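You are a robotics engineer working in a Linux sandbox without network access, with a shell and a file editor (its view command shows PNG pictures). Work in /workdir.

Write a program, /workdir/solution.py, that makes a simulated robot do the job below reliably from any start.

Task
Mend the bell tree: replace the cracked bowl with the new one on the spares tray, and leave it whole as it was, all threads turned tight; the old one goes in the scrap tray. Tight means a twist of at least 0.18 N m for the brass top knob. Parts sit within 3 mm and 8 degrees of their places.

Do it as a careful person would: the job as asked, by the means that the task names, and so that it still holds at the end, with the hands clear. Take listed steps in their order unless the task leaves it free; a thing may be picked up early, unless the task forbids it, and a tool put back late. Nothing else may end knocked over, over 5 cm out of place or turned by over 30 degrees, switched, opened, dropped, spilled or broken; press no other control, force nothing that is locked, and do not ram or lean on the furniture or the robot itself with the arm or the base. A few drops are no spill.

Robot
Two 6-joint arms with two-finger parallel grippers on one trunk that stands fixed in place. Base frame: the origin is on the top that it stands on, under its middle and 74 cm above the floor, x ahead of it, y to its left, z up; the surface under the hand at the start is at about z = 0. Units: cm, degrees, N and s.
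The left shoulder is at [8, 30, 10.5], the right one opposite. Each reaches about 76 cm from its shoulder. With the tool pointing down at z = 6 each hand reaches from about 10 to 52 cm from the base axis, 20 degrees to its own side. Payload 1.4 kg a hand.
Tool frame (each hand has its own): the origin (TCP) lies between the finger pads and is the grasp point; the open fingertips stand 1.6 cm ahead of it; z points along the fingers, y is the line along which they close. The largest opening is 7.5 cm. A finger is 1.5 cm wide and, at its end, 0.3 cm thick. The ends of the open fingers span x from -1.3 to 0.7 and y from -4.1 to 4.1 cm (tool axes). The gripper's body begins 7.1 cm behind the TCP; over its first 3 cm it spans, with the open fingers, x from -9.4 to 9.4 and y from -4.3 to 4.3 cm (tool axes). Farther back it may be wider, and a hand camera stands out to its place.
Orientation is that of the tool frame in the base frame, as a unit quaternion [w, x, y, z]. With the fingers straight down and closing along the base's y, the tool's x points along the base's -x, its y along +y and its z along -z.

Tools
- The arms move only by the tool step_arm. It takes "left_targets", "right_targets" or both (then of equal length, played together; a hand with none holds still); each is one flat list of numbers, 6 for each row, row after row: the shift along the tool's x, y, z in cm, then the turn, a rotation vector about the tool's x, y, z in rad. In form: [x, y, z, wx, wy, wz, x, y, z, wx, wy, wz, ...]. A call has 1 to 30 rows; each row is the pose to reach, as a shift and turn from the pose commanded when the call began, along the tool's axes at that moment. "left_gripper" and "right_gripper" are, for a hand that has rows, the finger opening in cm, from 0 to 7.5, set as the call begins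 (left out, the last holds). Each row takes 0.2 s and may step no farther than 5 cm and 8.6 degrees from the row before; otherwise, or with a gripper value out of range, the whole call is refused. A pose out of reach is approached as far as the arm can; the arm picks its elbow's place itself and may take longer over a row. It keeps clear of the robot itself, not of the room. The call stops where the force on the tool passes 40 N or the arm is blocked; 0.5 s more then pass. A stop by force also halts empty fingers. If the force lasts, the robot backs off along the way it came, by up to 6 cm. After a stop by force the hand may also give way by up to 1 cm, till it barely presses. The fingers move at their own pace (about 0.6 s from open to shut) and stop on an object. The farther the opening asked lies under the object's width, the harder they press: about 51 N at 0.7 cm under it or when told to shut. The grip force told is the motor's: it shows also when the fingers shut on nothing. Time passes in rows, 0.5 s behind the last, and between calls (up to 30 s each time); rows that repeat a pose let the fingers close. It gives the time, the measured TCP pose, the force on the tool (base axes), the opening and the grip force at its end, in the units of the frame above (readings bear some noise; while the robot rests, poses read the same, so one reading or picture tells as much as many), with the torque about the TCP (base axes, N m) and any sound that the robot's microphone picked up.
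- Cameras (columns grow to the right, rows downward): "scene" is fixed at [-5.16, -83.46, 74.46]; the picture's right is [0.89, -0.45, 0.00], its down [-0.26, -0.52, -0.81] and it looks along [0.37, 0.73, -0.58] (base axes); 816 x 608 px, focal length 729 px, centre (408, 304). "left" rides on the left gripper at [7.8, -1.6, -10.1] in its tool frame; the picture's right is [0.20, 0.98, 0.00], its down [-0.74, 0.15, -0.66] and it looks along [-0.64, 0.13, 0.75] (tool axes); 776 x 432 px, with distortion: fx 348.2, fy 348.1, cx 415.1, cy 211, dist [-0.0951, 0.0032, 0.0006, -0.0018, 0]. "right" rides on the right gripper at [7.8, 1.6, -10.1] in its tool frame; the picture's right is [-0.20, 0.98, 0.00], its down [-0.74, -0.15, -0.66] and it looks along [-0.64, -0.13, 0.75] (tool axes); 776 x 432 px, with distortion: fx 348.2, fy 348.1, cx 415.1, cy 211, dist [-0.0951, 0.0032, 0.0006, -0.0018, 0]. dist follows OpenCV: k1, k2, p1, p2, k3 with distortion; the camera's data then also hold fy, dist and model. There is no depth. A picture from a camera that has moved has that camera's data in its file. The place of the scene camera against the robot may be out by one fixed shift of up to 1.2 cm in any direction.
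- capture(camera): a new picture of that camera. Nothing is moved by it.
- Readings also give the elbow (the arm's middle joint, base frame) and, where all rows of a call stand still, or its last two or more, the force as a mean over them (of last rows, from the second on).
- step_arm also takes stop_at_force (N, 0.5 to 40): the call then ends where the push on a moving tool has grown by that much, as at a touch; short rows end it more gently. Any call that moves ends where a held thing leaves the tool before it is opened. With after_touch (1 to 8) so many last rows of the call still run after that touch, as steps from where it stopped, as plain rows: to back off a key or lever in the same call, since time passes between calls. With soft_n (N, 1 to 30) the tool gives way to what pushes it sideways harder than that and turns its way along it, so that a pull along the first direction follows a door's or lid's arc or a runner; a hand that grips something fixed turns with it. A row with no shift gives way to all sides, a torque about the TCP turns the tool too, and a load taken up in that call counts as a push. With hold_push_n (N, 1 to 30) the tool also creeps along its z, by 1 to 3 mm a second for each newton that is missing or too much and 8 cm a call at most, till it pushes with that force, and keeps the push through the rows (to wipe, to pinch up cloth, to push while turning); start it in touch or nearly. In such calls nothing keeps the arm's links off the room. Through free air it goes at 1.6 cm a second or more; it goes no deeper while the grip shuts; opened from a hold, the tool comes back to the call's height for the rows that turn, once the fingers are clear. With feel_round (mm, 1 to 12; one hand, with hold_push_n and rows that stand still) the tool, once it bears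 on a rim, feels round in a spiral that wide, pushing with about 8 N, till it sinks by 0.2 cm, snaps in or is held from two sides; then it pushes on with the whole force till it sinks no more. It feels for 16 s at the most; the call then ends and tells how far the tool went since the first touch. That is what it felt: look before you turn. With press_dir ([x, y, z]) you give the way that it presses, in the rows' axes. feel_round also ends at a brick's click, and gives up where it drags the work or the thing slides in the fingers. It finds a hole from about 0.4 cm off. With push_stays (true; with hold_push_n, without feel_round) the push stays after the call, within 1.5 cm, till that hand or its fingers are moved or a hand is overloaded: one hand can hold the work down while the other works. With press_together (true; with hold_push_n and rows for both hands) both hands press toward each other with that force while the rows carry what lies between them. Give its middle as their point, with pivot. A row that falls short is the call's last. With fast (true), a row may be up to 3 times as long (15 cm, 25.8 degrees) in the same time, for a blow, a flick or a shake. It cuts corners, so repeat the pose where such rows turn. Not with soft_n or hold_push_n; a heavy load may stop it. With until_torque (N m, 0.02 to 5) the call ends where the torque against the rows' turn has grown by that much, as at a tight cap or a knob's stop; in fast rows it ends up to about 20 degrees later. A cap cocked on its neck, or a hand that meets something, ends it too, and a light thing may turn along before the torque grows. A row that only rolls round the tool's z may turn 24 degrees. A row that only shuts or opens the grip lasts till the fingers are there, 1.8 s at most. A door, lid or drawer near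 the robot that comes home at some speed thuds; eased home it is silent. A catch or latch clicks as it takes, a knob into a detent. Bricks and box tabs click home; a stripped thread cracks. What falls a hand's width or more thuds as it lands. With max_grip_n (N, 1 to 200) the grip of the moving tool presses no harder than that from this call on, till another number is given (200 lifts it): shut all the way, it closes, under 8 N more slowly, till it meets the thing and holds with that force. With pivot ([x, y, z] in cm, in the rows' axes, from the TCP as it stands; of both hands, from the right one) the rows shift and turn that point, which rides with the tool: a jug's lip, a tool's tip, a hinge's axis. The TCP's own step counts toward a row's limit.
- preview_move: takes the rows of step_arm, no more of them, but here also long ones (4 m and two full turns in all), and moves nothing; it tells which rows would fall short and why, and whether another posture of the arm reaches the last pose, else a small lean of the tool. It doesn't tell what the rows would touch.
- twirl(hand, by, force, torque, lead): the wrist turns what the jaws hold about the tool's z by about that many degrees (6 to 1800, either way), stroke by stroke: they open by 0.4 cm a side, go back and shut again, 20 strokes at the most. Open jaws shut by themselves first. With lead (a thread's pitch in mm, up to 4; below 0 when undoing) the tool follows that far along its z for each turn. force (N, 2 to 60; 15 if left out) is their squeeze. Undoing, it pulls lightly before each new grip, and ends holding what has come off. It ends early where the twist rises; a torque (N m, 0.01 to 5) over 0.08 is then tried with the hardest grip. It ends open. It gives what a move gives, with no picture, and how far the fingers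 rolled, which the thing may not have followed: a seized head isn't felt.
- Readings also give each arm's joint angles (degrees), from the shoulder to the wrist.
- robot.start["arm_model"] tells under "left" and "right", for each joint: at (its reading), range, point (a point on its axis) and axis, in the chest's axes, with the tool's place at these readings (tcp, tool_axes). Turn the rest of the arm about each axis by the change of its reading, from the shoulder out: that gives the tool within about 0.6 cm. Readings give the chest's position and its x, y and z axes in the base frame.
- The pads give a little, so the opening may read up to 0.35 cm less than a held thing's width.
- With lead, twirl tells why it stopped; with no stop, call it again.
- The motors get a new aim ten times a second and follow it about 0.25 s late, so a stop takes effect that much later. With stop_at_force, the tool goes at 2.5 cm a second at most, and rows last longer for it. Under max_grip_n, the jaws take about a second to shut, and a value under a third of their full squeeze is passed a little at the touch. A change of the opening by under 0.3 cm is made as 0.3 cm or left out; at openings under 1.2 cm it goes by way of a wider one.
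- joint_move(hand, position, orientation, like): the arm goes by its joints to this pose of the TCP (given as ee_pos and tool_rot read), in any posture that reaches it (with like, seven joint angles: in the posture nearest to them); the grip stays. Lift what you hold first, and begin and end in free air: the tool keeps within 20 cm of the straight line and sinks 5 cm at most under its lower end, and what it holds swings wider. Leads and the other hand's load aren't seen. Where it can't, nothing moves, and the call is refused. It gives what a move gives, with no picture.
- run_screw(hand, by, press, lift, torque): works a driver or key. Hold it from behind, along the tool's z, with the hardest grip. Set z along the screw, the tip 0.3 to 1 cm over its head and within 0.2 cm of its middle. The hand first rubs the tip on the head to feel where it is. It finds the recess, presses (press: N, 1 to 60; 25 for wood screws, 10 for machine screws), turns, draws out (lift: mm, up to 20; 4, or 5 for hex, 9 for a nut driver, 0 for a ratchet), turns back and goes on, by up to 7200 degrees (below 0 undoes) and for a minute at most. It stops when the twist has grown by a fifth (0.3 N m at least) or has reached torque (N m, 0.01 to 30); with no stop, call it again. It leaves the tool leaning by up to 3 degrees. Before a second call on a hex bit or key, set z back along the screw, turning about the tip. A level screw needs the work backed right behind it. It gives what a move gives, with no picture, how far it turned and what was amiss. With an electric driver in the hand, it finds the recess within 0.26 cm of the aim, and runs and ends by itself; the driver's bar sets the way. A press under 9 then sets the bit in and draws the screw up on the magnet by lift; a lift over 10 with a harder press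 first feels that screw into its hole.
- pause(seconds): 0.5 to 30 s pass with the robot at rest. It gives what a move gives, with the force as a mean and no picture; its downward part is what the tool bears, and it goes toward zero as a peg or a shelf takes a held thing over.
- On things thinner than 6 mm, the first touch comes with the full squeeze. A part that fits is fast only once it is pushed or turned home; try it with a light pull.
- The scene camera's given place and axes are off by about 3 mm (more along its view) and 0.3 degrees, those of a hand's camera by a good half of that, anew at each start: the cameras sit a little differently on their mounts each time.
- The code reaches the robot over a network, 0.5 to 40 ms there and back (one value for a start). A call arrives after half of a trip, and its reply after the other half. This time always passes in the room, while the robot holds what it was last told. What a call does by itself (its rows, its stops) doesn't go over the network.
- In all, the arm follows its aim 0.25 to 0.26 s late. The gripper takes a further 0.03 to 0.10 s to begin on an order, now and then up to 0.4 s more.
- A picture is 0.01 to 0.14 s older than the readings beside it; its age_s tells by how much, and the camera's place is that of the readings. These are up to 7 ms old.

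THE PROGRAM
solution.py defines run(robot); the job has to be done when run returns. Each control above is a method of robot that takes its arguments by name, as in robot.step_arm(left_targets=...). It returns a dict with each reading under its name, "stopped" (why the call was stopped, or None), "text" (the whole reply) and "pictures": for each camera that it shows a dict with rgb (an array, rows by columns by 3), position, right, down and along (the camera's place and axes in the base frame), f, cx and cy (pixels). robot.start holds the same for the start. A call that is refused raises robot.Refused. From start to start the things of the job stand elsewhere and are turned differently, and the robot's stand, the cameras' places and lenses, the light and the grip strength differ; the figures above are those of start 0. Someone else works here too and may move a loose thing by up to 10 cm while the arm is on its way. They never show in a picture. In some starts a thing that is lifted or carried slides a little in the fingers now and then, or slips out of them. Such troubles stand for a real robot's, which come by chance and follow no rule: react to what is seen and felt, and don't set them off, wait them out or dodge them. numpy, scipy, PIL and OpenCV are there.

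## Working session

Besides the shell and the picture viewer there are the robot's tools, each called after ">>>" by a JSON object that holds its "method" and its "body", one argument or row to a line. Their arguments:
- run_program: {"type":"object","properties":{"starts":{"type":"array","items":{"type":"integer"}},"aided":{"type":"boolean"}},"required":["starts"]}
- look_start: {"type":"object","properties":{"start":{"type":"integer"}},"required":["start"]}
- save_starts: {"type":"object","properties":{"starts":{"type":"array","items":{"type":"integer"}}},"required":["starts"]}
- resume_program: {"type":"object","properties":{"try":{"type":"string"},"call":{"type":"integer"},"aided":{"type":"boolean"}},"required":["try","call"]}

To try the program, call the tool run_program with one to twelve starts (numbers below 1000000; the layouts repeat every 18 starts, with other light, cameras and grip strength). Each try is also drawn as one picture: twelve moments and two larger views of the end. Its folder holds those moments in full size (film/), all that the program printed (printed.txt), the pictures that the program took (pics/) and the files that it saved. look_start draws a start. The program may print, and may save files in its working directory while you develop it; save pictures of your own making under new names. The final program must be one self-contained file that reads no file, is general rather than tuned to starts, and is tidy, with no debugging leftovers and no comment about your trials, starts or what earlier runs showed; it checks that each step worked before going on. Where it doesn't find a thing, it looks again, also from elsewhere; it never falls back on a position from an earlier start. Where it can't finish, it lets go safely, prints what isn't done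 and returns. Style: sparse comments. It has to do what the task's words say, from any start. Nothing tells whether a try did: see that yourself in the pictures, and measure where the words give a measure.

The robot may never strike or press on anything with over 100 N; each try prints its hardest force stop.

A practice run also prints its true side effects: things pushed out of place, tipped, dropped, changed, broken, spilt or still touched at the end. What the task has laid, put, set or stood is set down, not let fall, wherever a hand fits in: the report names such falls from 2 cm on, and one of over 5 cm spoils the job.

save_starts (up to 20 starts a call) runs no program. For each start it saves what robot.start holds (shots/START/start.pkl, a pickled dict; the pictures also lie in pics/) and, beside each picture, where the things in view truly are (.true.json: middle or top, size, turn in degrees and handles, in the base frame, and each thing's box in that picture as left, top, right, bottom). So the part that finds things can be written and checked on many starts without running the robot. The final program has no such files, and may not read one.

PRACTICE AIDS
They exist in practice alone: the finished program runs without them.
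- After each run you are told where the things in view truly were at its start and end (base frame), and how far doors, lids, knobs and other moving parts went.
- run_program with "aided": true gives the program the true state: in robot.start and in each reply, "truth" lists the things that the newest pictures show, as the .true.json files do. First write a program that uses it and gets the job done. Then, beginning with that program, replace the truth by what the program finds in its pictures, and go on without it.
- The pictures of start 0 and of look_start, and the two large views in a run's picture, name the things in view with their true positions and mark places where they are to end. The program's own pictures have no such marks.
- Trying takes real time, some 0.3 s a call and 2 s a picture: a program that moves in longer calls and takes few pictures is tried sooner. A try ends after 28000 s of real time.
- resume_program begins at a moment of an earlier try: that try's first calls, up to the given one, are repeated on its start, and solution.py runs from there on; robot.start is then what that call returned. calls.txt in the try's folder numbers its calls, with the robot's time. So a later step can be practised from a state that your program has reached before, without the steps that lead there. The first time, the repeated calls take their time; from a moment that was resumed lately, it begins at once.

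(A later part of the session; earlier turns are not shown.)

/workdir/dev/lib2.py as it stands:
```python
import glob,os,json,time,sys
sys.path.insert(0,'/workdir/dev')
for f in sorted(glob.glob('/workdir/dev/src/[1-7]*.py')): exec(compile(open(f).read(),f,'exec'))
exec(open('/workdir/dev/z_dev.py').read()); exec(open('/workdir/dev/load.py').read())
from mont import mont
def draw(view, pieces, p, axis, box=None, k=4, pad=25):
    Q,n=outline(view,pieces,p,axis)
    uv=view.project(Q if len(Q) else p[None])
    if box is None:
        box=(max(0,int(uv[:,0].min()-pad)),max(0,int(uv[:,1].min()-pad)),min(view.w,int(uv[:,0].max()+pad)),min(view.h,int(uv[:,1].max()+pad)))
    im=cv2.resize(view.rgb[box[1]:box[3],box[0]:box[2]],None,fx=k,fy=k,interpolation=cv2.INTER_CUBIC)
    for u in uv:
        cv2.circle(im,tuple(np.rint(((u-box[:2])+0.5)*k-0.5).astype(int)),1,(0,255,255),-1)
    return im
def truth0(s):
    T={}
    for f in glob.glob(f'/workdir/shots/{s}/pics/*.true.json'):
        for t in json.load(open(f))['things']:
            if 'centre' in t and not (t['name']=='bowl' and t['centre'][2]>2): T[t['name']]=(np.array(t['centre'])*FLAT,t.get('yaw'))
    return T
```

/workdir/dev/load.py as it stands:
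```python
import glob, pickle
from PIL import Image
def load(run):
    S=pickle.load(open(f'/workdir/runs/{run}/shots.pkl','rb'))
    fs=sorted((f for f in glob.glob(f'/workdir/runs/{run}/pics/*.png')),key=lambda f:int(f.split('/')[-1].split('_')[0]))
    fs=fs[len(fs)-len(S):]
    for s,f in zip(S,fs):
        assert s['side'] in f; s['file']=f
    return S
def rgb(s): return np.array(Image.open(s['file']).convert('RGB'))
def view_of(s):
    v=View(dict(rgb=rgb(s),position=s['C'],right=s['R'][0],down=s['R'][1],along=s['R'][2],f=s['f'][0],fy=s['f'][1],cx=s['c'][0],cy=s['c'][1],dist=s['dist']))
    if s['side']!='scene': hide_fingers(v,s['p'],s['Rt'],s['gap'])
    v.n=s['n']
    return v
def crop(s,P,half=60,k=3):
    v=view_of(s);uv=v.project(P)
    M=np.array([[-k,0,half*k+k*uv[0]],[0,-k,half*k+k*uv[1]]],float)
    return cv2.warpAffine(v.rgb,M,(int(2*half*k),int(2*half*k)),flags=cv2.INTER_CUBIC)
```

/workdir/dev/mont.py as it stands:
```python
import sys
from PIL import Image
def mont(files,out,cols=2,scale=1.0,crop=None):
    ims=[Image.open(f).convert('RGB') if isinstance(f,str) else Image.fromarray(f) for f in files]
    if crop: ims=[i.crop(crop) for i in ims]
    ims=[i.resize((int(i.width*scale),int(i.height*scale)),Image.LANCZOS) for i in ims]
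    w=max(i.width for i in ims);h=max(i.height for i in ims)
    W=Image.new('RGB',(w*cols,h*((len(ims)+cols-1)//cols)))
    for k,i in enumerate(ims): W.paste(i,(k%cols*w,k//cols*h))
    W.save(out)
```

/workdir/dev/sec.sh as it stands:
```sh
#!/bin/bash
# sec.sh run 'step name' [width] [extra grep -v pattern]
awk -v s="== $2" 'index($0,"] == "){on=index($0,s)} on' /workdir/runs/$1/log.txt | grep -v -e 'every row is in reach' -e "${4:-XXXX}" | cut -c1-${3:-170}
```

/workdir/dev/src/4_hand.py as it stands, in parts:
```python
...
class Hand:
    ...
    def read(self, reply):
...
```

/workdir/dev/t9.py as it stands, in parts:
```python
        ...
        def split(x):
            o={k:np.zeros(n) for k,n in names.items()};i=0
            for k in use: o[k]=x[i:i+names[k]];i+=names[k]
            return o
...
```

View /workdir/pics/z.png

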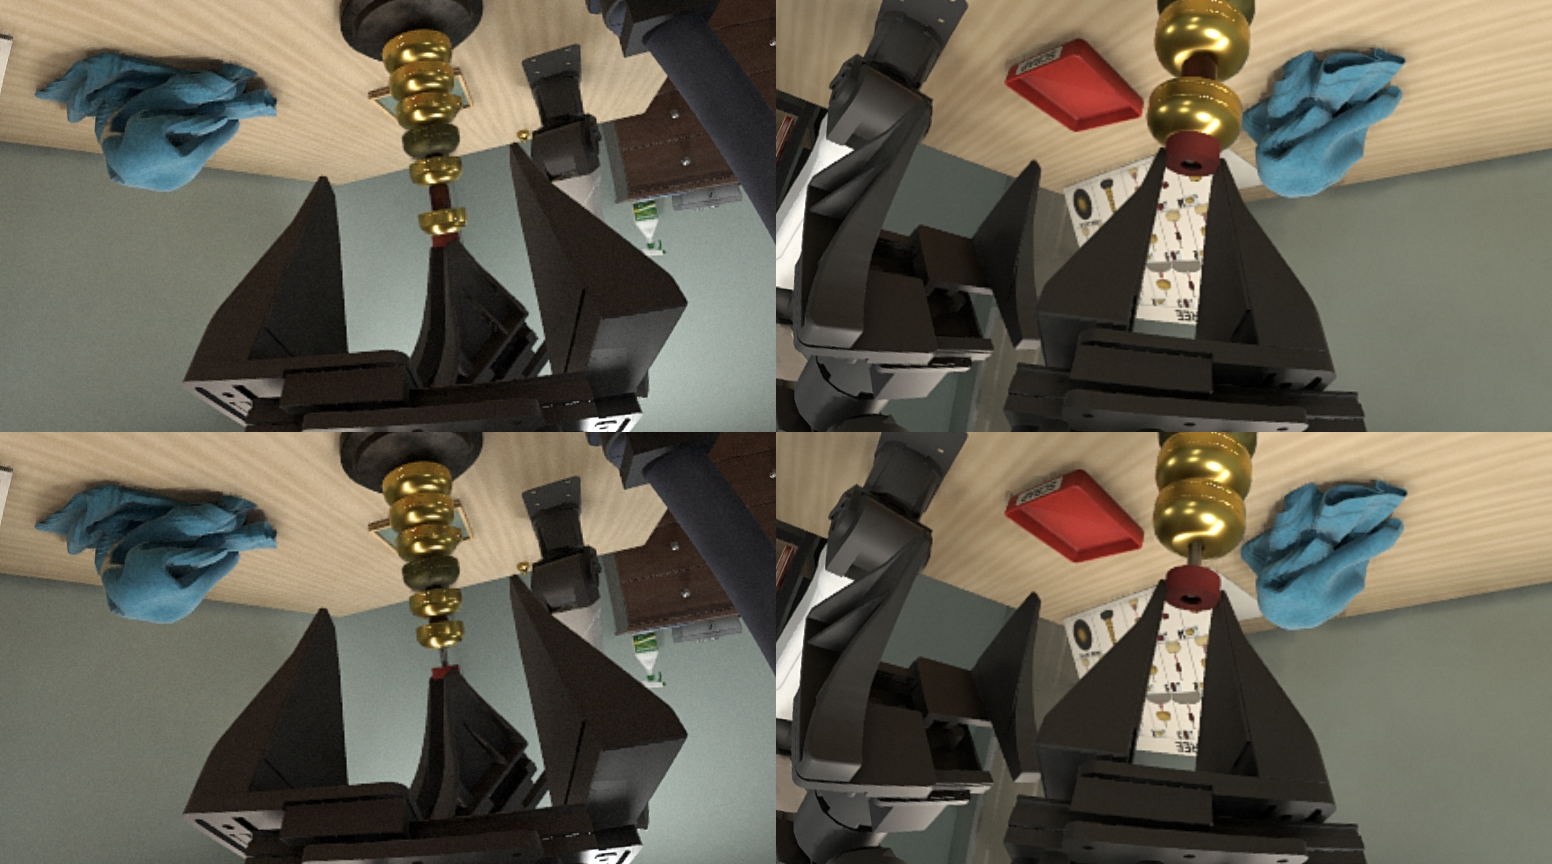

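```bash
cd /workdir/runs; for s in 5 6 14 16; do echo $s; grep '] == ' 010_start$s/log.txt | cut -d'[' -f2 | tr '\n' '|'; echo; done; ../dev/sec.sh 010_start14 'putting on' 215 ' mv \|shot\|fit tree\|preview' | head -90
```

```text
5
0 0 0s] == looking the job over |38 32 31s] == taking off the knob |99 180 473s] == taking off the collar |113 199 504s] == taking off bowl 6 |130 221 534s] == taking off spacer 6 |145 244 560s] == taking off bowl 5 |160 265 588s] == taking off spacer 5 |175 286 609s] == scrapping the cracked bowl |195 309 638s] == putting on the new bowl |226 336 676s] == putting on spacer 5 |263 374 754s] == putting on bowl 5 |292 402 787s] == putting on spacer 6 |330 442 876s] == putting on bowl 6 |365 474 920s] == putting on the collar |403 511 1001s] == putting on the knob |513 755 1968s] == end |
6
0 0 0s] == looking the job over |49 42 41s] == taking off the knob |105 185 481s] == taking off the collar |121 204 512s] == taking off bowl 6 |137 223 542s] == taking off spacer 6 |151 242 560s] == taking off bowl 5 |167 261 588s] == taking off spacer 5 |181 279 608s] == scrapping the cracked bowl |201 302 638s] == putting on the new bowl |234 328 670s] == putting on spacer 5 |276 358 711s] == putting on bowl 5 |317 388 752s] == putting on spacer 6 |350 426 841s] == putting on bowl 6 |384 452 874s] == putting on the collar |410 475 905s] == putting on the knob |521 712 1788s] == end |
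14
0 0 0s] == looking the job over |46 43 41s] == taking off the knob |102 191 521s] == taking off the collar |117 211 552s] == taking off bowl 6 |132 232 580s] == taking off spacer 6 |148 252 605s] == taking off bowl 5 |173 284 653s] == taking off spacer 5 |188 304 675s] == scrapping the cracked bowl |218 332 709s] == putting on the new bowl |274 376 777s] == putting on spacer 5 |303 404 824s] == putting on bowl 5 |349 439 870s] == putting on spacer 6 |376 464 906s] == putting on bowl 6 |411 494 954s] == putting on the collar |457 542 1078s] == putting on the knob |589 796 2088s] == end |
16
0 0 0s] == looking the job over |49 41 40s] == taking off the knob |108 187 513s] == taking off the collar |126 210 551s] == taking off bowl 6 |143 232 582s] == taking off spacer 6 |160 253 603s] == taking off bowl 5 |177 275 630s] == taking off spacer 5 |194 296 655s] == scrapping the cracked bowl |212 320 684s] == putting on the new bowl |255 352 726s] == putting on spacer 5 |284 379 758s] == putting on bowl 5 |319 409 794s] == putting on spacer 6 |342 433 828s] == putting on bowl 6 |377 464 865s] == putting on the collar |411 492 900s] == putting on the knob |
[218 332 709s] == putting on the new bowl [('bell tr', 12.4, [23.6, 13.6, 10.1], -26.0, 0), ('bowl', 4.8, [19.6, 38.0, 1.5], -176.0, 0), ('wooden ', 1.5, [23.9, 48.1, 1.1], 56.0, 0), ('bowl', 4.4, [39.5, 30.9, 0.9],
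[225 339 716s]   fit the new bowl [19.18 38.02  0.54] [1.1 0.2] score 0.62 hue 0.99 sup 37.97
[227 341 718s]   fit the new bowl [19.48 37.91  0.51] [ 2.2 -1.2] score 0.62 hue 0.9 sup 41.56
[238 351 731s]   fit held [22.93 14.08 20.88] [0.6 0.2] score 0.79 hue 0.94 sup 54.95
[239 351 732s]   fit far [22.76 14.61 20.8 ] [ 0.7 -1.4] score 0.8 hue 0.74 sup 24.04
[239 351 732s] hole [-0.33  0.44  2.2 ] [ 0.95 -0.43] each [-0.4   0.49  2.29] [-0.19  0.76  2.15] tips [23.35 13.59 20.08] 0.71 [22.97 13.81 20.15] 0.75 TRUE [('bowl', 4.4, [39.5, 30.9, 0.9], 20.0, 0), ('bowl', 4.0
[244 354 735s]   fit held [23.41 13.54 20.71] [0.5 0.3] score 0.8 hue 0.93 sup 55.71
[245 354 736s]   fit far [23.24 14.1  20.64] [ 0.6 -0.8] score 0.8 hue 0.7 sup 23.3
[245 354 736s] hole [ 0.13 -0.11  2.1 ] [ 0.7  -0.18] each [ 0.16 -0.13  2.19] [0.29 0.26 2.  ] tips [23.26 13.68 20.03] 0.69 [22.97 13.82 20.14] 0.76 TRUE [('bowl', 4.4, [39.5, 30.9, 0.9], 20.0, 0), ('bowl', 4.0, [
[248 356 738s]   fit held [23.32 13.68 18.94] [0.9 0. ] score 0.8 hue 0.92 sup 56.08
[249 356 739s]   fit far [23.23 14.35 18.82] [ 1.2 -0.4] score 0.78 hue 0.83 sup 22.55
[249 356 739s] hole [ 0.06 -0.02  0.31] [ 1.  -0.4] each [ 0.12 -0.06  0.45] [0.29 0.52 0.14] tips [23.23 13.75 19.99] 0.68 [22.97 13.82 20.17] 0.75 TRUE [('bowl', 4.4, [39.5, 30.9, 0.9], 20.0, 0), ('bowl', 4.0, [38
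[251 358 741s]   fit held [23.31 13.68 18.94] [0.9 0.2] score 0.81 hue 0.93 sup 57.14
[252 358 742s]   fit far [23.27 14.43 18.85] [ 0.6 -1. ] score 0.77 hue 0.83 sup 22.11
[252 358 742s] hole [ 0.06 -0.02  0.37] [ 0.87 -0.13] each [ 0.14 -0.08  0.47] [0.32 0.59 0.22] tips [23.19 13.76 19.97] 0.67 [22.97 13.81 20.14] 0.73 TRUE [('bowl', 4.4, [39.5, 30.9, 0.9], 20.0, 0), ('bowl', 4.0, [
[257 361 745s]   fit held [23.22 13.79 18.88] [0.9 0.1] score 0.8 hue 0.93 sup 55.06
[258 361 746s]   fit far [23.06 14.34 18.82] [ 0.1 -2.2] score 0.79 hue 0.83 sup 23.24
[258 361 746s] hole [-0.05  0.1   0.37] [ 0.89 -0.24] each [ 0.11 -0.01  0.48] [0.11 0.47 0.19] tips [23.13 13.81 19.9 ] 0.67 [22.96 13.81 20.13] 0.75 TRUE [('bowl', 4.4, [39.5, 30.9, 0.9], 20.0, 0), ('bowl', 4.0, [
[261 363 748s]   fit held [23.2  13.74 18.86] [0.9 0.2] score 0.79 hue 0.93 sup 55.78
[262 363 749s]   fit far [23.07 14.28 18.77] [ 0.  -1.5] score 0.79 hue 0.82 sup 23.59
[262 363 749s] hole [-0.02  0.08  0.39] [0.61 0.05] each [ 0.18 -0.07  0.54] [0.11 0.42 0.12] tips [23.04 13.81 19.82] 0.68 [22.96 13.82 20.15] 0.75 TRUE [('bowl', 4.4, [39.5, 30.9, 0.9], 20.0, 0), ('bowl', 4.0, [38
[267 366 753s]   fit held [23.25 13.64 18.73] [0.9 0.3] score 0.79 hue 0.94 sup 54.97
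[268 366 753s]   fit far [23.23 14.42 18.66] [ 1.  -1.2] score 0.78 hue 0.82 sup 22.9
[268 366 753s] hole [0.05 0.   0.34] [ 1.22 -0.31] each [ 0.3  -0.17  0.46] [0.3  0.59 0.08] tips [22.98 13.82 19.77] 0.7 [22.96 13.8  20.07] 0.72 TRUE [('bowl', 4.4, [39.5, 30.9, 0.9], 20.0, 0), ('bowl', 4.0, [38.0
[270 370 763s] stir 0.15 0.48
[271 373 774s] over seat 0.34
[274 376 777s]   fit seated [23.16 14.19 11.13] [ 0.  -1.8] score 0.8 hue 0.71 sup 31.43
[274 376 777s] == putting on spacer 5 [('bell tr', 12.4, [23.6, 13.6, 10.1], -26.0, 0), ('wooden ', 1.5, [23.6, 13.6, 11.6], -25.0, 0), ('bowl', 4.8, [23.6, 13.6, 12.1], 169.0, 0), ('wooden ', 1.5, [23.9, 48.1, 1.1]
[278 379 780s]   fit spacer 5 [23.37 48.33  0.14] [-0.6 -0.2] score 0.82 hue 0.95 sup 31.99
[280 381 782s]   fit spacer 5 [23.43 48.15  0.18] [-0.6 -0.3] score 0.79 hue 0.81 sup 35.73
[290 391 795s]   fit held [23.06 13.62 20.67] [0.7 0.4] score 0.76 hue 0.83 sup 18.05
[291 391 795s]   fit far [22.58 13.55 20.66] [1.8 1. ] score 0.85 hue 0.83 sup 10.42
[291 391 795s] hole [-0.24  0.02  0.54] [ 1.02 -0.34] each [-0.2  -0.    0.59] [-0.39 -0.28  0.47] tips [23.26 13.62 20.08] 0.73 [22.97 13.83 20.19] 0.72 TRUE [('wooden ', 1.5, [23.3, 13.7, 21.6], 0.0, 1), ('wooden 
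[296 394 800s]   fit held [23.25 13.7  20.4 ] [0.3 0.6] score 0.8 hue 0.83 sup 19.44
[297 394 800s]   fit far [22.69 13.26 20.37] [-0.2  1. ] score 0.84 hue 0.88 sup 10.7
[297 394 800s] hole [-0.02 -0.03  0.3 ] [-0.43  0.65] each [ 0.03 -0.06  0.38] [-0.28 -0.57  0.18] tips [23.22 13.76 20.03] 0.74 [22.97 13.83 20.19] 0.73 TRUE [('wooden ', 1.5, [23.5, 13.6, 21.4], 0.0, 1), ('wooden 
[298 396 804s] stir 0.15 0.94
[300 401 821s] over seat 0.32
[303 404 824s]   fit seated [22.54 13.06 13.04] [ 0.  -1.3] score 0.73 hue 0.57 sup 16.36
[303 404 824s] == putting on bowl 5 [('bell tr', 12.4, [23.6, 13.6, 10.1], -25.0, 0), ('bowl', 4.8, [23.6, 13.6, 12.1], 169.0, 0), ('wooden ', 1.5, [23.5, 13.7, 14.1], -1.0, 0), ('bowl', 4.4, [39.5, 30.9, 0.9], 20.0
[307 407 828s]   fit bowl 5 [39.31 31.07  0.04] [-0.5  0.4] score 0.74 hue 1.0 sup 48.49
[309 409 829s]   fit bowl 5 [39.21 31.07  0.15] [-0.7 -0.1] score 0.73 hue 0.97 sup 54.49
[319 419 842s]   fit held [23.17 13.78 20.7 ] [ 0.9 -0.1] score 0.8 hue 0.98 sup 48.46
[320 419 842s]   fit far [23.06 14.48 20.66] [ 0.2 -1.8] score 0.81 hue 0.73 sup 21.95
[320 419 842s] hole [-0.11  0.19  2.06] [ 0.66 -0.7 ] each [-0.11  0.19  2.12] [0.09 0.62 2.  ] tips [23.31 13.59 20.08] 0.73 [22.98 13.81 20.16] 0.75 TRUE [('bowl', 4.4, [23.4, 13.8, 21.5], -26.0, 1), ('bowl', 4.0,
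[325 423 847s]   fit held [23.41 13.51 19.11] [1.  0.2] score 0.82 hue 0.96 sup 50.12
[326 423 847s]   fit far [23.38 14.25 19.09] [ 0.5 -0.4] score 0.81 hue 0.78 sup 21.79
[326 423 847s] hole [ 0.18 -0.1   0.54] [ 0.49 -0.23] each [ 0.2  -0.11  0.6 ] [0.42 0.44 0.48] tips [23.24 13.63 20.01] 0.72 [22.97 13.8  20.11] 0.75 TRUE [('bowl', 4.4, [23.7, 13.5, 20.0], -26.0, 1), ('bowl', 4.0,
[331 426 851s]   fit held [23.13 13.68 18.74] [ 1.3 -0.1] score 0.83 hue 0.97 sup 51.24
[332 426 852s]   fit far [23.06 14.38 18.69] [ 1.  -0.1] score 0.79 hue 0.84 sup 20.93
[332 426 852s] hole [-0.11  0.07  0.19] [ 0.71 -0.43] each [-0.04  0.02  0.26] [0.11 0.58 0.08] tips [23.2  13.66 19.98] 0.72 [22.97 13.8  20.1 ] 0.75 TRUE [('bowl', 4.4, [23.4, 13.7, 19.6], -26.0, 1), ('bowl', 4.0,
[337 430 856s]   fit held [23.33 13.54 18.9 ] [0.9 0.1] score 0.83 hue 0.96 sup 50.99
[338 430 856s]   fit far [23.15 14.13 18.87] [ 0.3 -0.4] score 0.8 hue 0.83 sup 21.64
[338 430 856s] hole [ 0.03 -0.07  0.43] [ 0.31 -0.19] each [ 0.17 -0.17  0.45] [0.21 0.33 0.34] tips [23.18 13.71 19.95] 0.71 [22.96 13.79 20.03] 0.75 TRUE [('bowl', 4.4, [23.6, 13.6, 19.7], -26.0, 1), ('bowl', 4.0,
[343 433 860s]   fit held [23.26 13.66 18.75] [ 1.1 -0.1] score 0.83 hue 0.97 sup 50.55
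[344 433 861s]   fit far [23.13 14.33 18.67] [ 0.7 -0.1] score 0.81 hue 0.78 sup 21.96
[344 433 861s] hole [-0.05  0.02  0.3 ] [ 0.5  -0.39] each [ 0.12 -0.11  0.34] [0.18 0.55 0.17] tips [23.16 13.76 19.91] 0.71 [22.96 13.78 20.  ] 0.73 TRUE [('bowl', 4.4, [23.5, 13.7, 19.6], -26.0, 1), ('bowl', 4.0,
[346 436 867s] over seat 0.23
[349 439 870s]   fit seated [23.25 14.38 13.51] [1.4 0.8] score 0.68 hue 0.79 sup 21.59
[349 439 870s] == putting on spacer 6 [('bell tr', 12.4, [23.6, 13.6, 10.1], -25.0, 0), ('bowl', 4.8, [23.6, 13.6, 12.1], 169.0, 0), ('wooden ', 1.5, [23.6, 13.6, 14.1], -1.0, 0), ('bowl', 4.4, [23.6, 13.6, 14.6], -
[353 443 874s]   fit spacer 6 [15.61 53.3   0.18] [-0.2 -0.7] score 0.82 hue 0.95 sup 32.48
[355 444 875s]   fit spacer 6 [15.65 53.17  0.18] [-0.  -0.7] score 0.8 hue 0.77 sup 35.9
[365 455 889s]   fit held [23.41 13.47 20.7 ] [-0.8  0.6] score 0.82 hue 0.93 sup 18.7
[366 455 890s]   fit far [23.03 13.63 20.7 ] [ 1.9 -0.7] score 0.8 hue 0.8 sup 10.58
[366 455 890s] hole [ 0.08 -0.08  0.57] [ 1.31 -1.24] each [-0.01 -0.01  0.59] [ 0.03 -0.22  0.63] tips [23.42 13.49 20.12] 0.71 [23.   13.84 20.07] 0.77 TRUE [('wooden ', 1.5, [23.7, 13.5, 21.7], 4.0, 1)]
[370 458 893s]   fit held [23.27 13.58 20.49] [-0.6  0.9] score 0.79 hue 0.94 sup 17.3
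[371 458 894s]   fit far [22.79 13.43 20.5 ] [2.6 0.4] score 0.84 hue 0.74 sup 10.9
[371 458 894s] hole [-0.04 -0.03  0.32] [ 1.55 -1.03] each [-0.16  0.05  0.32] [-0.2  -0.41  0.39] tips [23.43 13.53 20.16] 0.72 [22.99 13.84 20.11] 0.75 TRUE [('wooden ', 1.5, [23.5, 13.6, 21.5], 4.0, 1)]
[373 461 901s] over seat 0.02
[376 464 906s]   fit seated [22.84 13.44 15.52] [-0.1 -0.8] score 0.78 hue 0.63 sup 17.75
[376 464 906s] == putting on bowl 6 [('bell tr', 12.4, [23.6, 13.6, 10.1], -25.0, 0), ('bowl', 4.8, [23.6, 13.6, 12.1], 169.0, 0), ('bowl', 4.4, [23.6, 13.6, 14.6], -26.0, 0), ('wooden ', 1.5, [23.6, 13.6, 16.6], 3.
[380 467 909s]   fit bowl 6 [37.71 39.8  -0.02] [0.4 0.2] score 0.74 hue 1.0 sup 44.82
[382 469 911s]   fit bowl 6 [37.62 39.77  0.11] [0.2 0.3] score 0.69 hue 0.98 sup 45.14
[393 480 927s]   fit held [23.1  13.61 20.54] [ 0.7 -0.8] score 0.8 hue 0.98 sup 44.31
[394 480 928s]   fit far [22.87 14.34 20.57] [ 0.2 -2. ] score 0.8 hue 0.69 sup 20.51
[394 480 928s] hole [-0.28  0.08  1.92] [ 0.48 -0.93] each [-0.27  0.07  1.95] [-0.13  0.43  1.89] tips [23.38 13.51 20.09] 0.62 [23.01 13.86 20.18] 0.78 TRUE [('bowl', 4.4, [23.6, 13.6, 14.6], -26.0, 0), ('bowl', 4
[399 484 933s]   fit held [23.45 13.43 18.96] [0.1 0.2] score 0.79 hue 0.97 sup 41.47
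[400 484 934s]   fit far [23.33 14.43 19.05] [ 0.2 -1.7] score 0.75 hue 0.78 sup 17.2
[400 484 934s] hole [ 0.05 -0.07  0.36] [ 0.49 -0.41] each [ 0.06 -0.08  0.37] [0.33 0.53 0.34] tips [23.38 13.51 20.09] 0.0 [23.   13.86 20.21] 0.78 TRUE [('bowl', 4.4, [23.6, 13.6, 14.6], -26.0, 0), ('bowl', 4.0, 
[405 487 938s]   fit held [23.4  13.53 18.96] [0.1 0.3] score 0.78 hue 0.97 sup 42.31
[406 487 938s]   fit far [23.1  14.13 19.05] [-0.8 -1.8] score 0.77 hue 0.79 sup 18.63
[406 487 938s] hole [-0.    0.04  0.39] [-0.11  0.15] each [0.02 0.02 0.37] [0.09 0.22 0.4 ] tips [23.38 13.51 20.09] 0.0 [22.99 13.86 20.15] 0.76 TRUE [('bowl', 4.4, [23.6, 13.6, 14.6], -26.0, 0), ('bowl', 4.0, [23
[408 490 944s] over seat 0.04
[411 494 954s]   fit seated [23.33 14.6  16.07] [-0.4  1. ] score 0.77 hue 0.75 sup 24.91
[411 494 954s] == putting on the collar [('bell tr', 12.4, [23.6, 13.6, 10.1], -25.0, 0), ('bowl', 4.8, [23.6, 13.6, 12.1], 169.0, 0), ('bowl', 4.4, [23.6, 13.6, 14.6], -26.0, 0), ('wooden ', 1.5, [23.6, 13.6, 16.6]
[415 499 959s]   fit the collar [ 6.6  55.29  0.17] [-0.1 -0.1] score 0.85 hue 1.0 sup 33.17
[417 500 961s]   fit the collar [ 6.44 55.18  0.2 ] [ 0.5 -0.1] score 0.84 hue 1.0 sup 37.17
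[427 512 974s]   fit held [23.37 13.64 20.5 ] [0.3 0.6] score 0.85 hue 1.0 sup 24.72
[428 512 974s]   fit far [23.17 14.32 20.54] [ 0.7 -0.6] score 0.85 hue 0.93 sup 12.07
[428 512 974s] hole [-0.    0.08  0.39] [ 0.49 -0.53] each [-0.14  0.18  0.51] [0.15 0.41 0.36] tips [23.51 13.46 19.98] 0.7 [23.02 13.91 20.19] 0.81 TRUE [('red col', 2.1, [23.6, 13.7, 20.9], 1.0, 0)]
```

```bash
cd /workdir/dev; cat > summ.py <<'E'
import re,sys,glob
for d in sorted(glob.glob('/workdir/runs/%s*'%sys.argv[1]),key=lambda d:int(d.split('start')[1])):
    out=[];cur=None
    for l in open(d+'/log.txt'):
        m=re.match(r'\[(\d+) (\d+) (\d+)s\] +(.*)',l)
        if not m: continue
        t=m.group(4)
        if t.startswith('=='):
            name=t[3:].split(' [')[0].replace('taking off ','-').replace('putting on ','+').replace('the ','').replace(' ','')[:9]
            cur=[name+'@'+m.group(2)];out.append(cur)
        elif cur is None: continue
        elif t.startswith('hole'): 
            if cur[-1][0]=='h' and set(cur[-1])=={'h'}: cur[-1]+='h'
            else: cur.append('h')
        elif t.startswith('stir'): cur.append('s(%s)'%','.join(t.split()[1:3]))
        elif t.startswith('over seat'): cur.append('o'+t.split()[2])
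        elif t.startswith('NOTE'): cur.append('<'+t[5:45]+'>')
        elif 'heard' in t or 'stopped' in t or 'out of reach' in t and 'preview' not in t: cur.append('!%s:%s!'%(m.group(1),t.split(' gap ')[-1][9:70]))
    print(d.split('/')[-1],' | '.join(' '.join(c) for c in out))
E
python3 summ.py 010; ./sec.sh 010_start5 'putting on the knob' 150 ' mv \|shot\|fit tree\|preview' | tail -62 | sed 's/bell tr., 12.4, //; s/brass t., 2.5, //'
```

```text
010_start0 lookingjo@0 | -knob@43 | -collar@182 | -bowl6@202 | -spacer6@222 | -bowl5@243 | -spacer5@263 | scrapping@284 | end@311 !221:heard: thud!
010_start1 lookingjo@0 | -knob@45 | -collar@195 !119: heard: thud! | -bowl6@215 | end@266
010_start5 lookingjo@0 | -knob@32 | -collar@180 | -bowl6@199 !124: left hand out of reach, approached as far as the arm can: ro! !125: left hand out of reach, approached as far as the arm can: ro! !126: left hand out of reach, approached as far as the arm can: ro! | -spacer6@221 | -bowl5@244 | -spacer5@265 | scrapping@286 | +newbowl@309 hh o0.04 | +spacer5@336 h s(0.15,0.99) s(0.3,0.99) s(0.45,1.0) o7.27 hh o0.07 | +bowl5@374 hh o0.1 | +spacer6@402 h s(0.15,0.97) s(0.3,0.96) s(0.45,0.96) o4.74 hh s(0.15,3.29) o0.27 | +bowl6@442 hhh o0.03 | +collar@474 h s(0.15,0.98) s(0.3,1.0) s(0.45,0.96) o2.25 hh o0.06 | +knob@511 hh o0.02 !502: stopped in row 8 (left hand): the torque grew by the amount ! | end@755
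010_start6 lookingjo@0 | -knob@42 | -collar@185 | -bowl6@204 | -spacer6@223 | -bowl5@242 | -spacer5@261 | scrapping@279 | +newbowl@302 hh o0.05 | +spacer5@328 hhhhh o0.19 | +bowl5@358 hhhhh o0.26 | +spacer6@388 hh s(0.15,0.85) s(0.3,0.84) s(0.15,3.23) s(0.3,3.19) s(0.45,0.61) o0.25 | +bowl6@426 hhh o0.07 | +collar@452 hh o0.16 | +knob@475 hhhh o0.08 !511: stopped in row 9 (left hand): the torque grew by the amount ! | end@712
010_start14 lookingjo@0 | -knob@43 | -collar@191 | -bowl6@211 | -spacer6@232 | -bowl5@252 !156:stopped in row 5 (left hand): the held thing left the tool; t! | -spacer5@284 | scrapping@304 | +newbowl@332 hhhhhhh s(0.15,0.48) o0.34 | +spacer5@376 hh s(0.15,0.94) o0.32 | +bowl5@404 hhhhh o0.23 | +spacer6@439 hh o0.02 | +bowl6@464 hhh o0.04 | +collar@494 hh s(0.15,1.15) s(0.3,1.15) s(0.45,1.15) o1.08 hh s(0.15,1.18) s(0.3,1.18) o0.04 | +knob@542 hhhhhhh o0.07 !579: stopped in row 8 (left hand): the torque grew by the amount ! | end@796
010_start16 lookingjo@0 | -knob@41 | -collar@187 | -bowl6@210 | -spacer6@232 | -bowl5@253 | -spacer5@275 | scrapping@296 | +newbowl@320 hhhh o0.17 | +spacer5@352 hh o0.02 | +bowl5@379 hhh o0.2 | +spacer6@409 h s(0.15,0.84) o0.04 | +bowl6@433 hhh o0.07 | +collar@464 hhh o0.02 | +knob@492 hhhhhhh s(0.15,0.86) o0.08
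[403 511 1001s] == putting on the knob [('[16.9, 12.9, 10.1], -67.0, 0), ('bowl', 4.8, [17.0, 12.9, 12.1], 69.0, 0), ('bowl', 4.4, [17
[407 516 1004s]   fit the knob [33.04 48.85  0.02] [-0.3 -0.7] score 0.65 hue 0.95 sup 34.78
[409 517 1006s]   fit the knob [32.86 48.72  0.02] [ 0.2 -0.6] score 0.62 hue 0.99 sup 37.76
[420 529 1019s]   fit held [17.39 12.91 20.81] [-0.8  0.7] score 0.72 hue 0.94 sup 36.54
[421 529 1020s]   fit far [17.37 13.84 20.73] [0.5 1.4] score 0.81 hue 0.64 sup 12.18
[421 529 1020s] hole [0.1 0.1 0.5] [-0.51 -1.07] each [-0.11  0.24  0.52] [0.16 0.26 0.61] tips [17.5  12.67 20.29] 0.71 [17.21 13.58 20.12] 0.8 TRUE 
[425 531 1023s]   fit held [17.29 12.8  20.62] [-0.3  0.5] score 0.72 hue 0.95 sup 36.31
[426 531 1024s]   fit far [17.28 13.85 20.57] [3.2 1.6] score 0.8 hue 0.65 sup 11.52
[426 531 1024s] hole [0.02 0.05 0.34] [ 1.64 -2.41] each [-0.15  0.16  0.33] [0.1  0.26 0.45] tips [17.44 12.64 20.28] 0.73 [17.19 13.59 20.11] 0.83 T
[427 533 1028s] over seat 0.02
[433 542 1064s] do 0.28 True 0.01 21.36 [('[16.9, 12.9, 10.1], -67.0, 0), ('[16.9, 12.9, 20.7], -169.0, 0)]
[436 551 1104s] do 0.56 True -0.0 21.29 [('[16.9, 12.9, 10.1], -67.0, 0), ('[16.9, 12.9, 20.7], 90.0, 0)]
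[439 559 1137s] do 0.84 True 0.04 21.3 [('[16.9, 12.9, 10.1], -67.0, 0), ('[16.9, 12.9, 20.7], -6.0, 0)]
[442 568 1181s] do 1.13 True -0.04 21.28 [('[16.9, 12.9, 10.1], -67.0, 0), ('[16.9, 12.9, 20.6], -107.0, 0)]
[445 577 1220s] do 1.41 True -0.04 21.25 [('[16.9, 12.9, 10.1], -67.0, 0), ('[16.9, 12.9, 20.6], 147.0, 0)]
[448 586 1261s] do 1.69 True -0.01 21.19 [('[16.9, 12.9, 10.1], -67.0, 0), ('[16.9, 12.9, 20.6], 40.0, 0)]
[451 594 1303s] do 1.97 True -0.05 21.22 [('[16.9, 12.9, 10.1], -67.0, 0), ('[16.9, 12.9, 20.6], -66.0, 0)]
[454 603 1340s] do 2.26 True -0.02 21.16 [('[16.9, 12.9, 10.1], -67.0, 0), ('[17.0, 12.9, 20.5], -170.0, 0)]
[457 612 1375s] do 2.54 True -0.12 21.15 [('[16.9, 12.9, 10.1], -67.0, 0), ('[17.0, 12.9, 20.5], 89.0, 0)]
[460 621 1419s] do 2.82 True 0.01 21.13 [('[16.9, 12.9, 10.1], -67.0, 0), ('[17.0, 12.9, 20.5], -10.0, 0)]
[463 630 1464s] do 3.1 True -0.02 21.23 [('[17.0, 12.9, 10.1], -67.0, 0), ('[17.0, 12.9, 20.4], -109.0, 0)]
[466 639 1507s] do 3.38 True 0.01 21.1 [('[17.0, 12.9, 10.1], -67.0, 0), ('[17.0, 12.9, 20.4], 147.0, 0)]
[469 648 1553s] do 3.67 True -0.04 21.09 [('[17.0, 12.9, 10.1], -67.0, 0), ('[17.0, 12.9, 20.4], 40.0, 0)]
[472 657 1588s] do 3.95 True -0.12 21.05 [('[17.0, 12.9, 10.1], -67.0, 0), ('[17.0, 12.9, 20.4], -67.0, 0)]
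[475 665 1625s] do 4.23 True -0.05 21.04 [('[17.0, 12.9, 10.1], -67.0, 0), ('[17.0, 12.9, 20.3], -174.0, 0)]
[478 674 1655s] do 4.51 True -0.02 21.04 [('[17.0, 12.9, 10.1], -67.0, 0), ('[17.0, 12.9, 20.3], 80.0, 0)]
[481 683 1689s] do 4.79 True -0.01 20.92 [('[17.0, 12.9, 10.1], -67.0, 0), ('[17.0, 12.9, 20.3], -23.0, 0)]
[484 692 1723s] do 5.07 True -0.02 20.96 [('[17.0, 12.9, 10.1], -67.0, 0), ('[17.0, 12.9, 20.2], -123.0, 0)]
[487 700 1756s] do 5.36 True -0.02 20.84 [('[17.0, 12.9, 10.1], -67.0, 0), ('[17.0, 12.9, 20.2], 143.0, 0)]
[490 710 1794s] do 5.64 True -0.02 20.88 [('[17.0, 12.9, 10.1], -67.0, 0), ('[17.0, 12.9, 20.2], 38.0, 0)]
[493 719 1830s] do 5.92 True -0.04 20.87 [('[17.0, 12.9, 10.1], -67.0, 0), ('[17.0, 12.9, 20.2], -69.0, 0)]
[496 727 1868s] do 6.2 True -0.01 20.84 [('[17.0, 12.9, 10.1], -67.0, 0), ('[17.0, 12.9, 20.1], -176.0, 0)]
[499 736 1913s] do 6.48 True 0.02 20.9 [('[17.0, 12.9, 10.1], -67.0, 0), ('[17.0, 12.9, 20.1], 77.0, 0)]
[502 745 1941s] do 6.63 False -0.01 21.0 [('[17.0, 12.9, 10.1], -67.0, 0), ('[17.0, 12.9, 20.1], 21.0, 0)]
[505 748 1951s] tighten -35.11 0.21 [('[17.0, 12.9, 10.1], -67.0, 0), ('[17.0, 12.9, 20.1], 19.0, 0)]
[506 749 1954s] tighten -38.11 0.23 [('[17.0, 12.9, 10.1], -67.0, 0), ('[17.0, 12.9, 20.1], 16.0, 0)]
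[507 750 1956s] tighten -41.11 0.27 [('[17.0, 12.9, 10.1], -67.0, 0), ('[17.0, 12.9, 20.1], 13.0, 0)]
[508 751 1959s] tighten -44.11 0.34 [('[17.0, 12.9, 10.1], -67.0, 0), ('[17.0, 12.9, 20.1], 10.0, 0)]
[509 752 1962s] tighten -47.11 0.37 [('[17.0, 12.9, 10.1], -67.0, 0), ('[17.0, 12.9, 20.1], 7.0, 0)]
[513 755 1968s]   fit seated [17.23 13.59 18.88] [-1.9 -2.3] score 0.8 hue 0.89 sup 27.21
```

```bash
cd /workdir/dev; ./sec.sh 010_start14 'taking off bowl 5' 330 'shot\|preview' | sed -n '8,16p'; ./sec.sh 010_start5 'taking off bowl 6' 400 'shot\|preview' | grep 'out of' | head -3; ./sec.sh 010_start5 'putting on spacer 5' 330 'shot\|preview' | sed -n '12,45p' | sed 's/tips.*TRUE/TRUE/' | cut -c1-220
```

```text
[156 265 624s]     mv l [22.92 13.85 23.11] err [-0.05  0.01 -3.38] [-0.1  0.   0. ] F [ 0.8  1.5 -1.1] Tz -0.05 gap 0.92 0.1 stopped in row 5 (left hand): the held thing left the tool; the commanded pose is now the measured one
[157 266 626s]     mv l [22.88 13.86 19.73] err [0.03 0.03 0.  ] [ 0.  -0.1  0.1] F [ 0.9  0.5 -0.3] Tz 0.0 gap 7.02 0.1
[158 266 627s]   fit tree [23.01 13.83 13.69] [0.2 0. ] score 0.73 hue 0.6 sup 160.1
[158 266 627s]   fit seated [23.22 14.46 13.5 ] [1.1 1.1] score 0.71 hue 0.8 sup 23.23
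[159 267 628s]     mv l [22.88 13.86 19.73] err [0.03 0.02 0.  ] [ 0.1 -0.1  0.2] F [-0.5  0.8 -0.6] Tz 0.01 gap 7.02 0.0
[161 269 628s]     mv l [18.88 17.69 24.  ] err [ 0.13 -0.25  0.11] [-0.1 -0.3  0.2] F [2.7 1.3 0.9] Tz -0.12 gap 7.02 0.1
[162 269 629s]   fit tree [23.31 13.49 19.96] [-0.5  0.7] score 0.71 hue 0.7 sup 90.37
[163 271 631s]     mv l [23.06 13.73 15.76] err [-0.11  0.03  0.09] [0.2 0.1 0.2] F [ 0.  -1.3  3.5] Tz 0.01 gap 7.02 0.0
[164 271 631s]   fit tree [23.24 13.65 13.74] [-0.2  0.7] score 0.73 hue 0.66 sup 190.78
[124 216 529s]     mv l [ 3.9  54.5   1.54] err [-0.04 -0.13  0.81] [-0.4  0.4  0. ] F [ 0.2 -0.6  2.1] Tz 0.02 gap 3.78 26.5 left hand out of reach, approached as far as the arm can: row 4 (row 4: the arm would meet the robot's body; short by 0.5 cm and 0.0 degrees)
[125 217 530s]     mv l [ 3.86 54.37  2.05] err [0.01 0.   0.3 ] [ 0. -0. -0.] F [-0.6 -0.7  0.6] Tz -0.02 gap 3.78 26.7 left hand out of reach, approached as far as the arm can: row 1 (row 1: the arm would meet the robot's body; short by 0.3 cm and 0.0 degrees)
[126 218 531s]     mv l [ 3.87 54.37  2.05] err [0.  0.  0.3] [0. 0. 0.] F [ 0.7 -1.   1.9] Tz 0.02 gap 3.78 26.3 left hand out of reach, approached as far as the arm can: row 1 (row 1: the arm would meet the robot's body; short by 0.3 cm and 0.0 degrees)
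[240 351 691s]   fit tree [17.21 13.48 20.14] [ 0.2 -0.5] score 0.77 hue 0.57 sup 162.97
[241 352 693s]     mv l [17.01 12.87 23.48] err [-0.04  0.19 -0.2 ] [ 0.3 -0.1  0.3] F [-3.9  1.4 -6.2] Tz 0.13 gap 1.44 27.8
[242 352 694s]   fit held [17.31 12.81 20.87] [1.9 0.2] score 0.83 hue 0.73 sup 19.21
[243 352 694s]   fit far [17.16 13.36 20.78] [3.5 0.6] score 0.8 hue 0.83 sup 9.47
[243 352 694s] hole [0.01 0.01 0.64] [ 2.6  -1.27] each [ 0.02 -0.01  0.6 ] [-0.03 -0.11  0.67] TRUE [('wooden ', 1.5, [17.0, 12.9, 21.8], -38.0, 1), ('wooden ', 1.5, [13.1, 53.6, 1.1], 50.0, 0)]
[244 355 699s]     mv l [17.01 12.87 21.93] err [0.02 0.07 0.79] [-1.1 -0.9  0.2] F [-0.3 -0.3  6. ] Tz 0.01 gap 1.44 27.6
[244 355 699s] stir 0.15 0.99
[245 357 707s]     mv l [17.01 12.87 21.93] err [ 0.03 -0.08  0.79] [-1.5 -0.8  0. ] F [0.5 0.6 4.9] Tz -0.03 gap 1.44 27.8
[245 357 707s] stir 0.3 0.99
[246 360 717s]     mv l [17.01 12.87 21.93] err [ 0.08 -0.16  0.8 ] [-1.7 -0.9  0.1] F [2.2 1.3 8.6] Tz -0.09 gap 1.44 28.1
[246 360 717s] stir 0.45 1.0
[247 363 726s]     mv l [17.01 12.87 21.93] err [ 0.13 -0.33  0.82] [-2.2 -1.  -0. ] F [1.1 0.8 6.3] Tz -0.08 gap 1.44 27.8
[247 363 726s] over seat 7.27
[249 364 729s]     mv l [12.74 16.74 24.  ] err [ 0.01 -0.23 -0.11] [-0.4  0.  -0. ] F [-0.2 -0.8  2.1] Tz 0.04 gap 1.44 27.5
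[250 364 730s]   fit tree [17.38 12.65 20.28] [0.5 0.7] score 0.77 hue 0.68 sup 84.14
[251 364 731s]   fit tree [17.19 13.48 20.14] [ 0.1 -0.5] score 0.77 hue 0.57 sup 160.93
[252 366 733s]     mv l [16.96 12.94 23.41] err [-0.04  0.09  0.04] [ 0.1 -0.3  0. ] F [-0.6 -0.4  1.7] Tz 0.07 gap 1.44 27.6
[253 366 733s]   fit held [17.34 12.73 21.06] [-0.6 -0.4] score 0.83 hue 0.77 sup 19.55
[254 366 734s]   fit far [17.19 13.26 20.94] [-0.1 -0. ] score 0.82 hue 0.74 sup 10.95
[254 366 734s] hole [ 0.03 -0.1   0.81] [-0.75 -1.38] each [-0.01 -0.08  0.78] [-0.   -0.21  0.85] TRUE [('wooden ', 1.5, [17.0, 12.8, 22.0], -38.0, 3), ('wooden ', 1.5, [13.1, 53.6, 1.1], 50.0, 0)]
[255 367 735s]     mv l [16.89 13.13 22.99] err [-0.02  0.05  0.09] [ 0.4 -0.2  0. ] F [-0.9 -1.9  2.3] Tz 0.02 gap 1.44 27.9
[256 367 736s]     mv l [16.89 13.13 22.99] err [ 0.02 -0.02 -0.  ] [ 0.3 -0.3  0.1] F [-1.5 -1.   2.6] Tz 0.03 gap 1.44 27.4
[257 367 736s]   fit held [17.3  12.88 20.6 ] [-0.5 -0.5] score 0.8 hue 0.76 sup 18.67
[258 367 737s]   fit far [17.16 13.34 20.48] [-0.9  0.1] score 0.83 hue 0.88 sup 9.07
[258 367 737s] hole [0.02 0.01 0.37] [-1.47 -1.03] each [ 0.04 -0.01  0.37] [-0.03 -0.12  0.35] TRUE [('wooden ', 1.5, [17.0, 12.9, 21.5], -38.0, 3), ('wooden ', 1.5, [13.1, 53.6, 1.1], 50.0, 0)]
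[259 370 741s]     mv l [16.89 13.13 21.73] err [ 0.04  0.03 -0.07] [0.2 0.  0.1] F [-1.6 -5.4  5.9] Tz 0.1 gap 1.44 27.5
[260 372 750s]     mv l [16.89 13.13 15.45] err [ 0.03 -0.09  0.1 ] [-0.4  0.1 -0.1] F [-0.7 -2.6  1.8] Tz 0.0 gap 1.44 27.3
[260 372 750s] over seat 0.07
[261 373 752s]     mv l [16.9  13.08 15.63] err [-0.02 -0.05 -0.16] [-0.   0.2 -0.2] F [ 0.2  0.7 -0.7] Tz -0.01 gap 3.33 0.0
[262 374 753s]     mv l [16.9  13.08 23.5 ] err [-0.08 -0.14 -0.24] [ 0.1  0.3 -0.2] F [ 1.6  4.3 -7.7] Tz -0.16 gap 3.33 0.1
[263 374 754s]   fit tree [17.18 13.55 13.  ] [ 0.1 -0.4] score 0.76 hue 0.61 sup 161.24
[263 374 754s]   fit seated [17.2  13.97 12.94] [1.3 0. ] score 0.83 hue 0.52 sup 19.18
```

```bash
cd /workdir/dev; ./sec.sh 010_start5 'putting on the knob' 150 'shot\|preview' | tail -22 | grep -v tighten; for s in 6 14; do ./sec.sh 010_start$s 'putting on the knob' 150 'shot\|preview' | grep -e tighten -e '] do' | tail -7 | sed 's/bell tr., 12.4, //; s/brass t., 2.5, //'; done; for s in 0 1 5 6 14 16; do grep undo ../runs/010_start$s/log.txt | sed -n '2p;$p' | cut -c1-40 | tr '\n' ' '; echo; done; python3 -c "
exec(open('lib2.py').read())
S=load('010_start0')
mont([S[i]['file'] for i in (43,44)],'/workdir/pics/z.png')
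"
```

```text
[499 736 1913s] do 6.48 True 0.02 20.9 [('bell tr', 12.4, [17.0, 12.9, 10.1], -67.0, 0), ('brass t', 2.5, [17.0, 12.9, 20.1], 77.0, 0)]
[500 739 1916s]     mv l [17.08 12.72 21.03] err [ 0.07 -0.01 -0.11] [ 0.  -0.  -0.1] F [ 0.1  4.2 -7.4] Tz -0.08 gap 4.22 0.0
[501 740 1922s]     mv l [17.08 12.72 21.03] err [ 0.08  0.21 -0.11] [0.7 0.1 0. ] F [-0.1  0.7  0.5] Tz -0.03 gap 2.5 30.5
[502 745 1941s]     mv l [17.53 13.01 21.03] err [-0.3  -0.23 -0.04] [ 0.   0.3 46.5] F [ 0.4 -0.5 -0.4] Tz -0.01 gap 2.46 29.6 stopped in row 8 (left
[502 745 1941s] do 6.63 False -0.01 21.0 [('bell tr', 12.4, [17.0, 12.9, 10.1], -67.0, 0), ('brass t', 2.5, [17.0, 12.9, 20.1], 21.0, 0)]
[503 746 1943s]     mv l [17.13 12.86 21.03] err [ 0.01  0.09 -0.17] [-0.   0.1 -0.2] F [ 0.2  4.  -6.3] Tz -0.14 gap 4.16 0.0
[504 748 1948s]     mv l [17.13 12.86 21.03] err [-0.04  0.05 -0.13] [-0.1  0.3  0.1] F [0.9 1.8 0.1] Tz -0.07 gap 2.5 52.0
[505 748 1951s]     mv l [17.14 12.88 21.03] err [-0.    0.08 -0.13] [-0.1  0.3  1.4] F [-1.  -2.6  0.2] Tz 0.11 gap 2.5 51.9
[506 749 1954s]     mv l [17.16 12.89 21.03] err [-0.01  0.06 -0.13] [0.  0.4 1.1] F [-2.1 -3.5  1.1] Tz 0.2 gap 2.5 51.6
[507 750 1956s]     mv l [17.17 12.91 21.03] err [-0.05  0.02 -0.13] [-0.1  0.3  1.3] F [ 0.5 -3.4  3.5] Tz 0.25 gap 2.5 51.9
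[508 751 1959s]     mv l [17.18 12.92 21.03] err [-0.03  0.   -0.12] [-0.   0.5  1.3] F [-2.6 -3.   1.6] Tz 0.4 gap 2.5 51.7
[509 752 1962s]     mv l [17.19 12.94 21.03] err [-0.03 -0.01 -0.12] [0.1 0.4 1.5] F [-2.  -7.   3.8] Tz 0.41 gap 2.5 51.8
[510 752 1964s]     mv l [17.16 12.93 20.91] err [-0.02 -0.02  0.  ] [ 0.  -0.2 -0.2] F [ 1.4 -0.8  0.2] Tz -0.02 gap 2.5 52.6
[511 754 1966s]     mv l [17.16 12.93 20.91] err [-0.03 -0.04  0.01] [-0.  -0.1  0. ] F [ 0.4 -0.9 -0.5] Tz -0.04 gap 4.99 0.1
[512 755 1967s]     mv l [17.   13.01 24.48] err [-0.01 -0.01 -0.11] [0.2 0.2 0.3] F [ 0.5  1.7 -6.1] Tz 0.01 gap 4.99 0.0
[513 755 1968s]   fit tree [17.23 13.62 18.89] [ 0.  -0.3] score 0.75 hue 0.79 sup 198.04
[513 755 1968s]   fit seated [17.23 13.59 18.88] [-1.9 -2.3] score 0.8 hue 0.89 sup 27.21
[505 683 1683s] do 6.35 True 0.03 20.85 [('[27.2, 8.0, 10.1], -68.0, 0), ('[27.2, 8.0, 20.1], -117.0, 0)]
[508 694 1730s] do 6.68 True 0.11 20.84 [('[27.2, 8.0, 10.1], -68.0, 0), ('[27.2, 8.0, 20.1], 121.0, 0)]
[511 703 1764s] do 6.84 False -0.04 20.88 [('[27.2, 8.0, 10.1], -68.0, 0), ('[27.2, 8.0, 20.1], 68.0, 0)]
[514 706 1772s] tighten -24.26 0.23 [('[27.2, 8.0, 10.1], -68.0, 0), ('[27.2, 8.0, 20.1], 66.0, 0)]
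[515 707 1776s] tighten -27.26 0.34 [('[27.2, 8.0, 10.1], -68.0, 0), ('[27.2, 8.0, 20.1], 63.0, 0)]
[516 708 1779s] tighten -30.26 0.29 [('[27.2, 8.0, 10.1], -68.0, 0), ('[27.2, 8.0, 20.1], 60.0, 0)]
[517 708 1782s] tighten -33.26 0.25 [('[27.2, 8.0, 10.1], -68.0, 0), ('[27.2, 8.0, 20.1], 58.0, 0)]
[573 769 1982s] do 6.44 True -0.0 20.77 [('[23.6, 13.6, 10.1], -25.0, 0), ('[23.6, 13.6, 20.1], 152.0, 0)]
[576 779 2028s] do 6.75 True 0.08 20.75 [('[23.6, 13.6, 10.1], -25.0, 0), ('[23.6, 13.6, 20.1], 45.0, 0)]
[579 787 2059s] do 6.89 False -0.04 20.87 [('[23.6, 13.6, 10.1], -26.0, 0), ('[23.6, 13.6, 20.1], -7.0, 0)]
[582 791 2069s] tighten -21.69 0.24 [('[23.6, 13.6, 10.1], -26.0, 0), ('[23.6, 13.6, 20.1], -8.0, 0)]
[583 792 2073s] tighten -24.69 0.38 [('[23.6, 13.6, 10.1], -26.0, 0), ('[23.6, 13.6, 20.1], -11.0, 0)]
[584 792 2077s] tighten -27.69 0.26 [('[23.6, 13.6, 10.1], -26.0, 0), ('[23.6, 13.6, 20.1], -14.0, 0)]
[585 793 2080s] tighten -30.69 0.26 [('[23.6, 13.6, 10.1], -26.0, 0), ('[23.6, 13.6, 20.1], -17.0, 0)]
[61 61 85s] undo 0.33 0.03 [('bell tr',  [95 169 438s] undo 6.0 0.43 [('bell tr', 
[64 64 88s] undo 0.31 0.18 [('bell tr',  [102 182 522s] undo 6.11 0.63 [('bell tr 
[51 50 71s] undo 0.28 0.08 [('bell tr',  [91 168 462s] undo 5.83 0.66 [('bell tr' 
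[63 62 90s] undo 0.33 0.1 [('bell tr', 1 [97 174 470s] undo 6.0 0.4 [('bell tr',  
[58 61 87s] undo 0.31 0.12 [('bell tr',  [94 180 511s] undo 5.81 0.52 [('bell tr' 
[63 61 85s] undo 0.31 0.07 [('bell tr',  [99 173 495s] undo 5.81 0.53 [('bell tr' 
```

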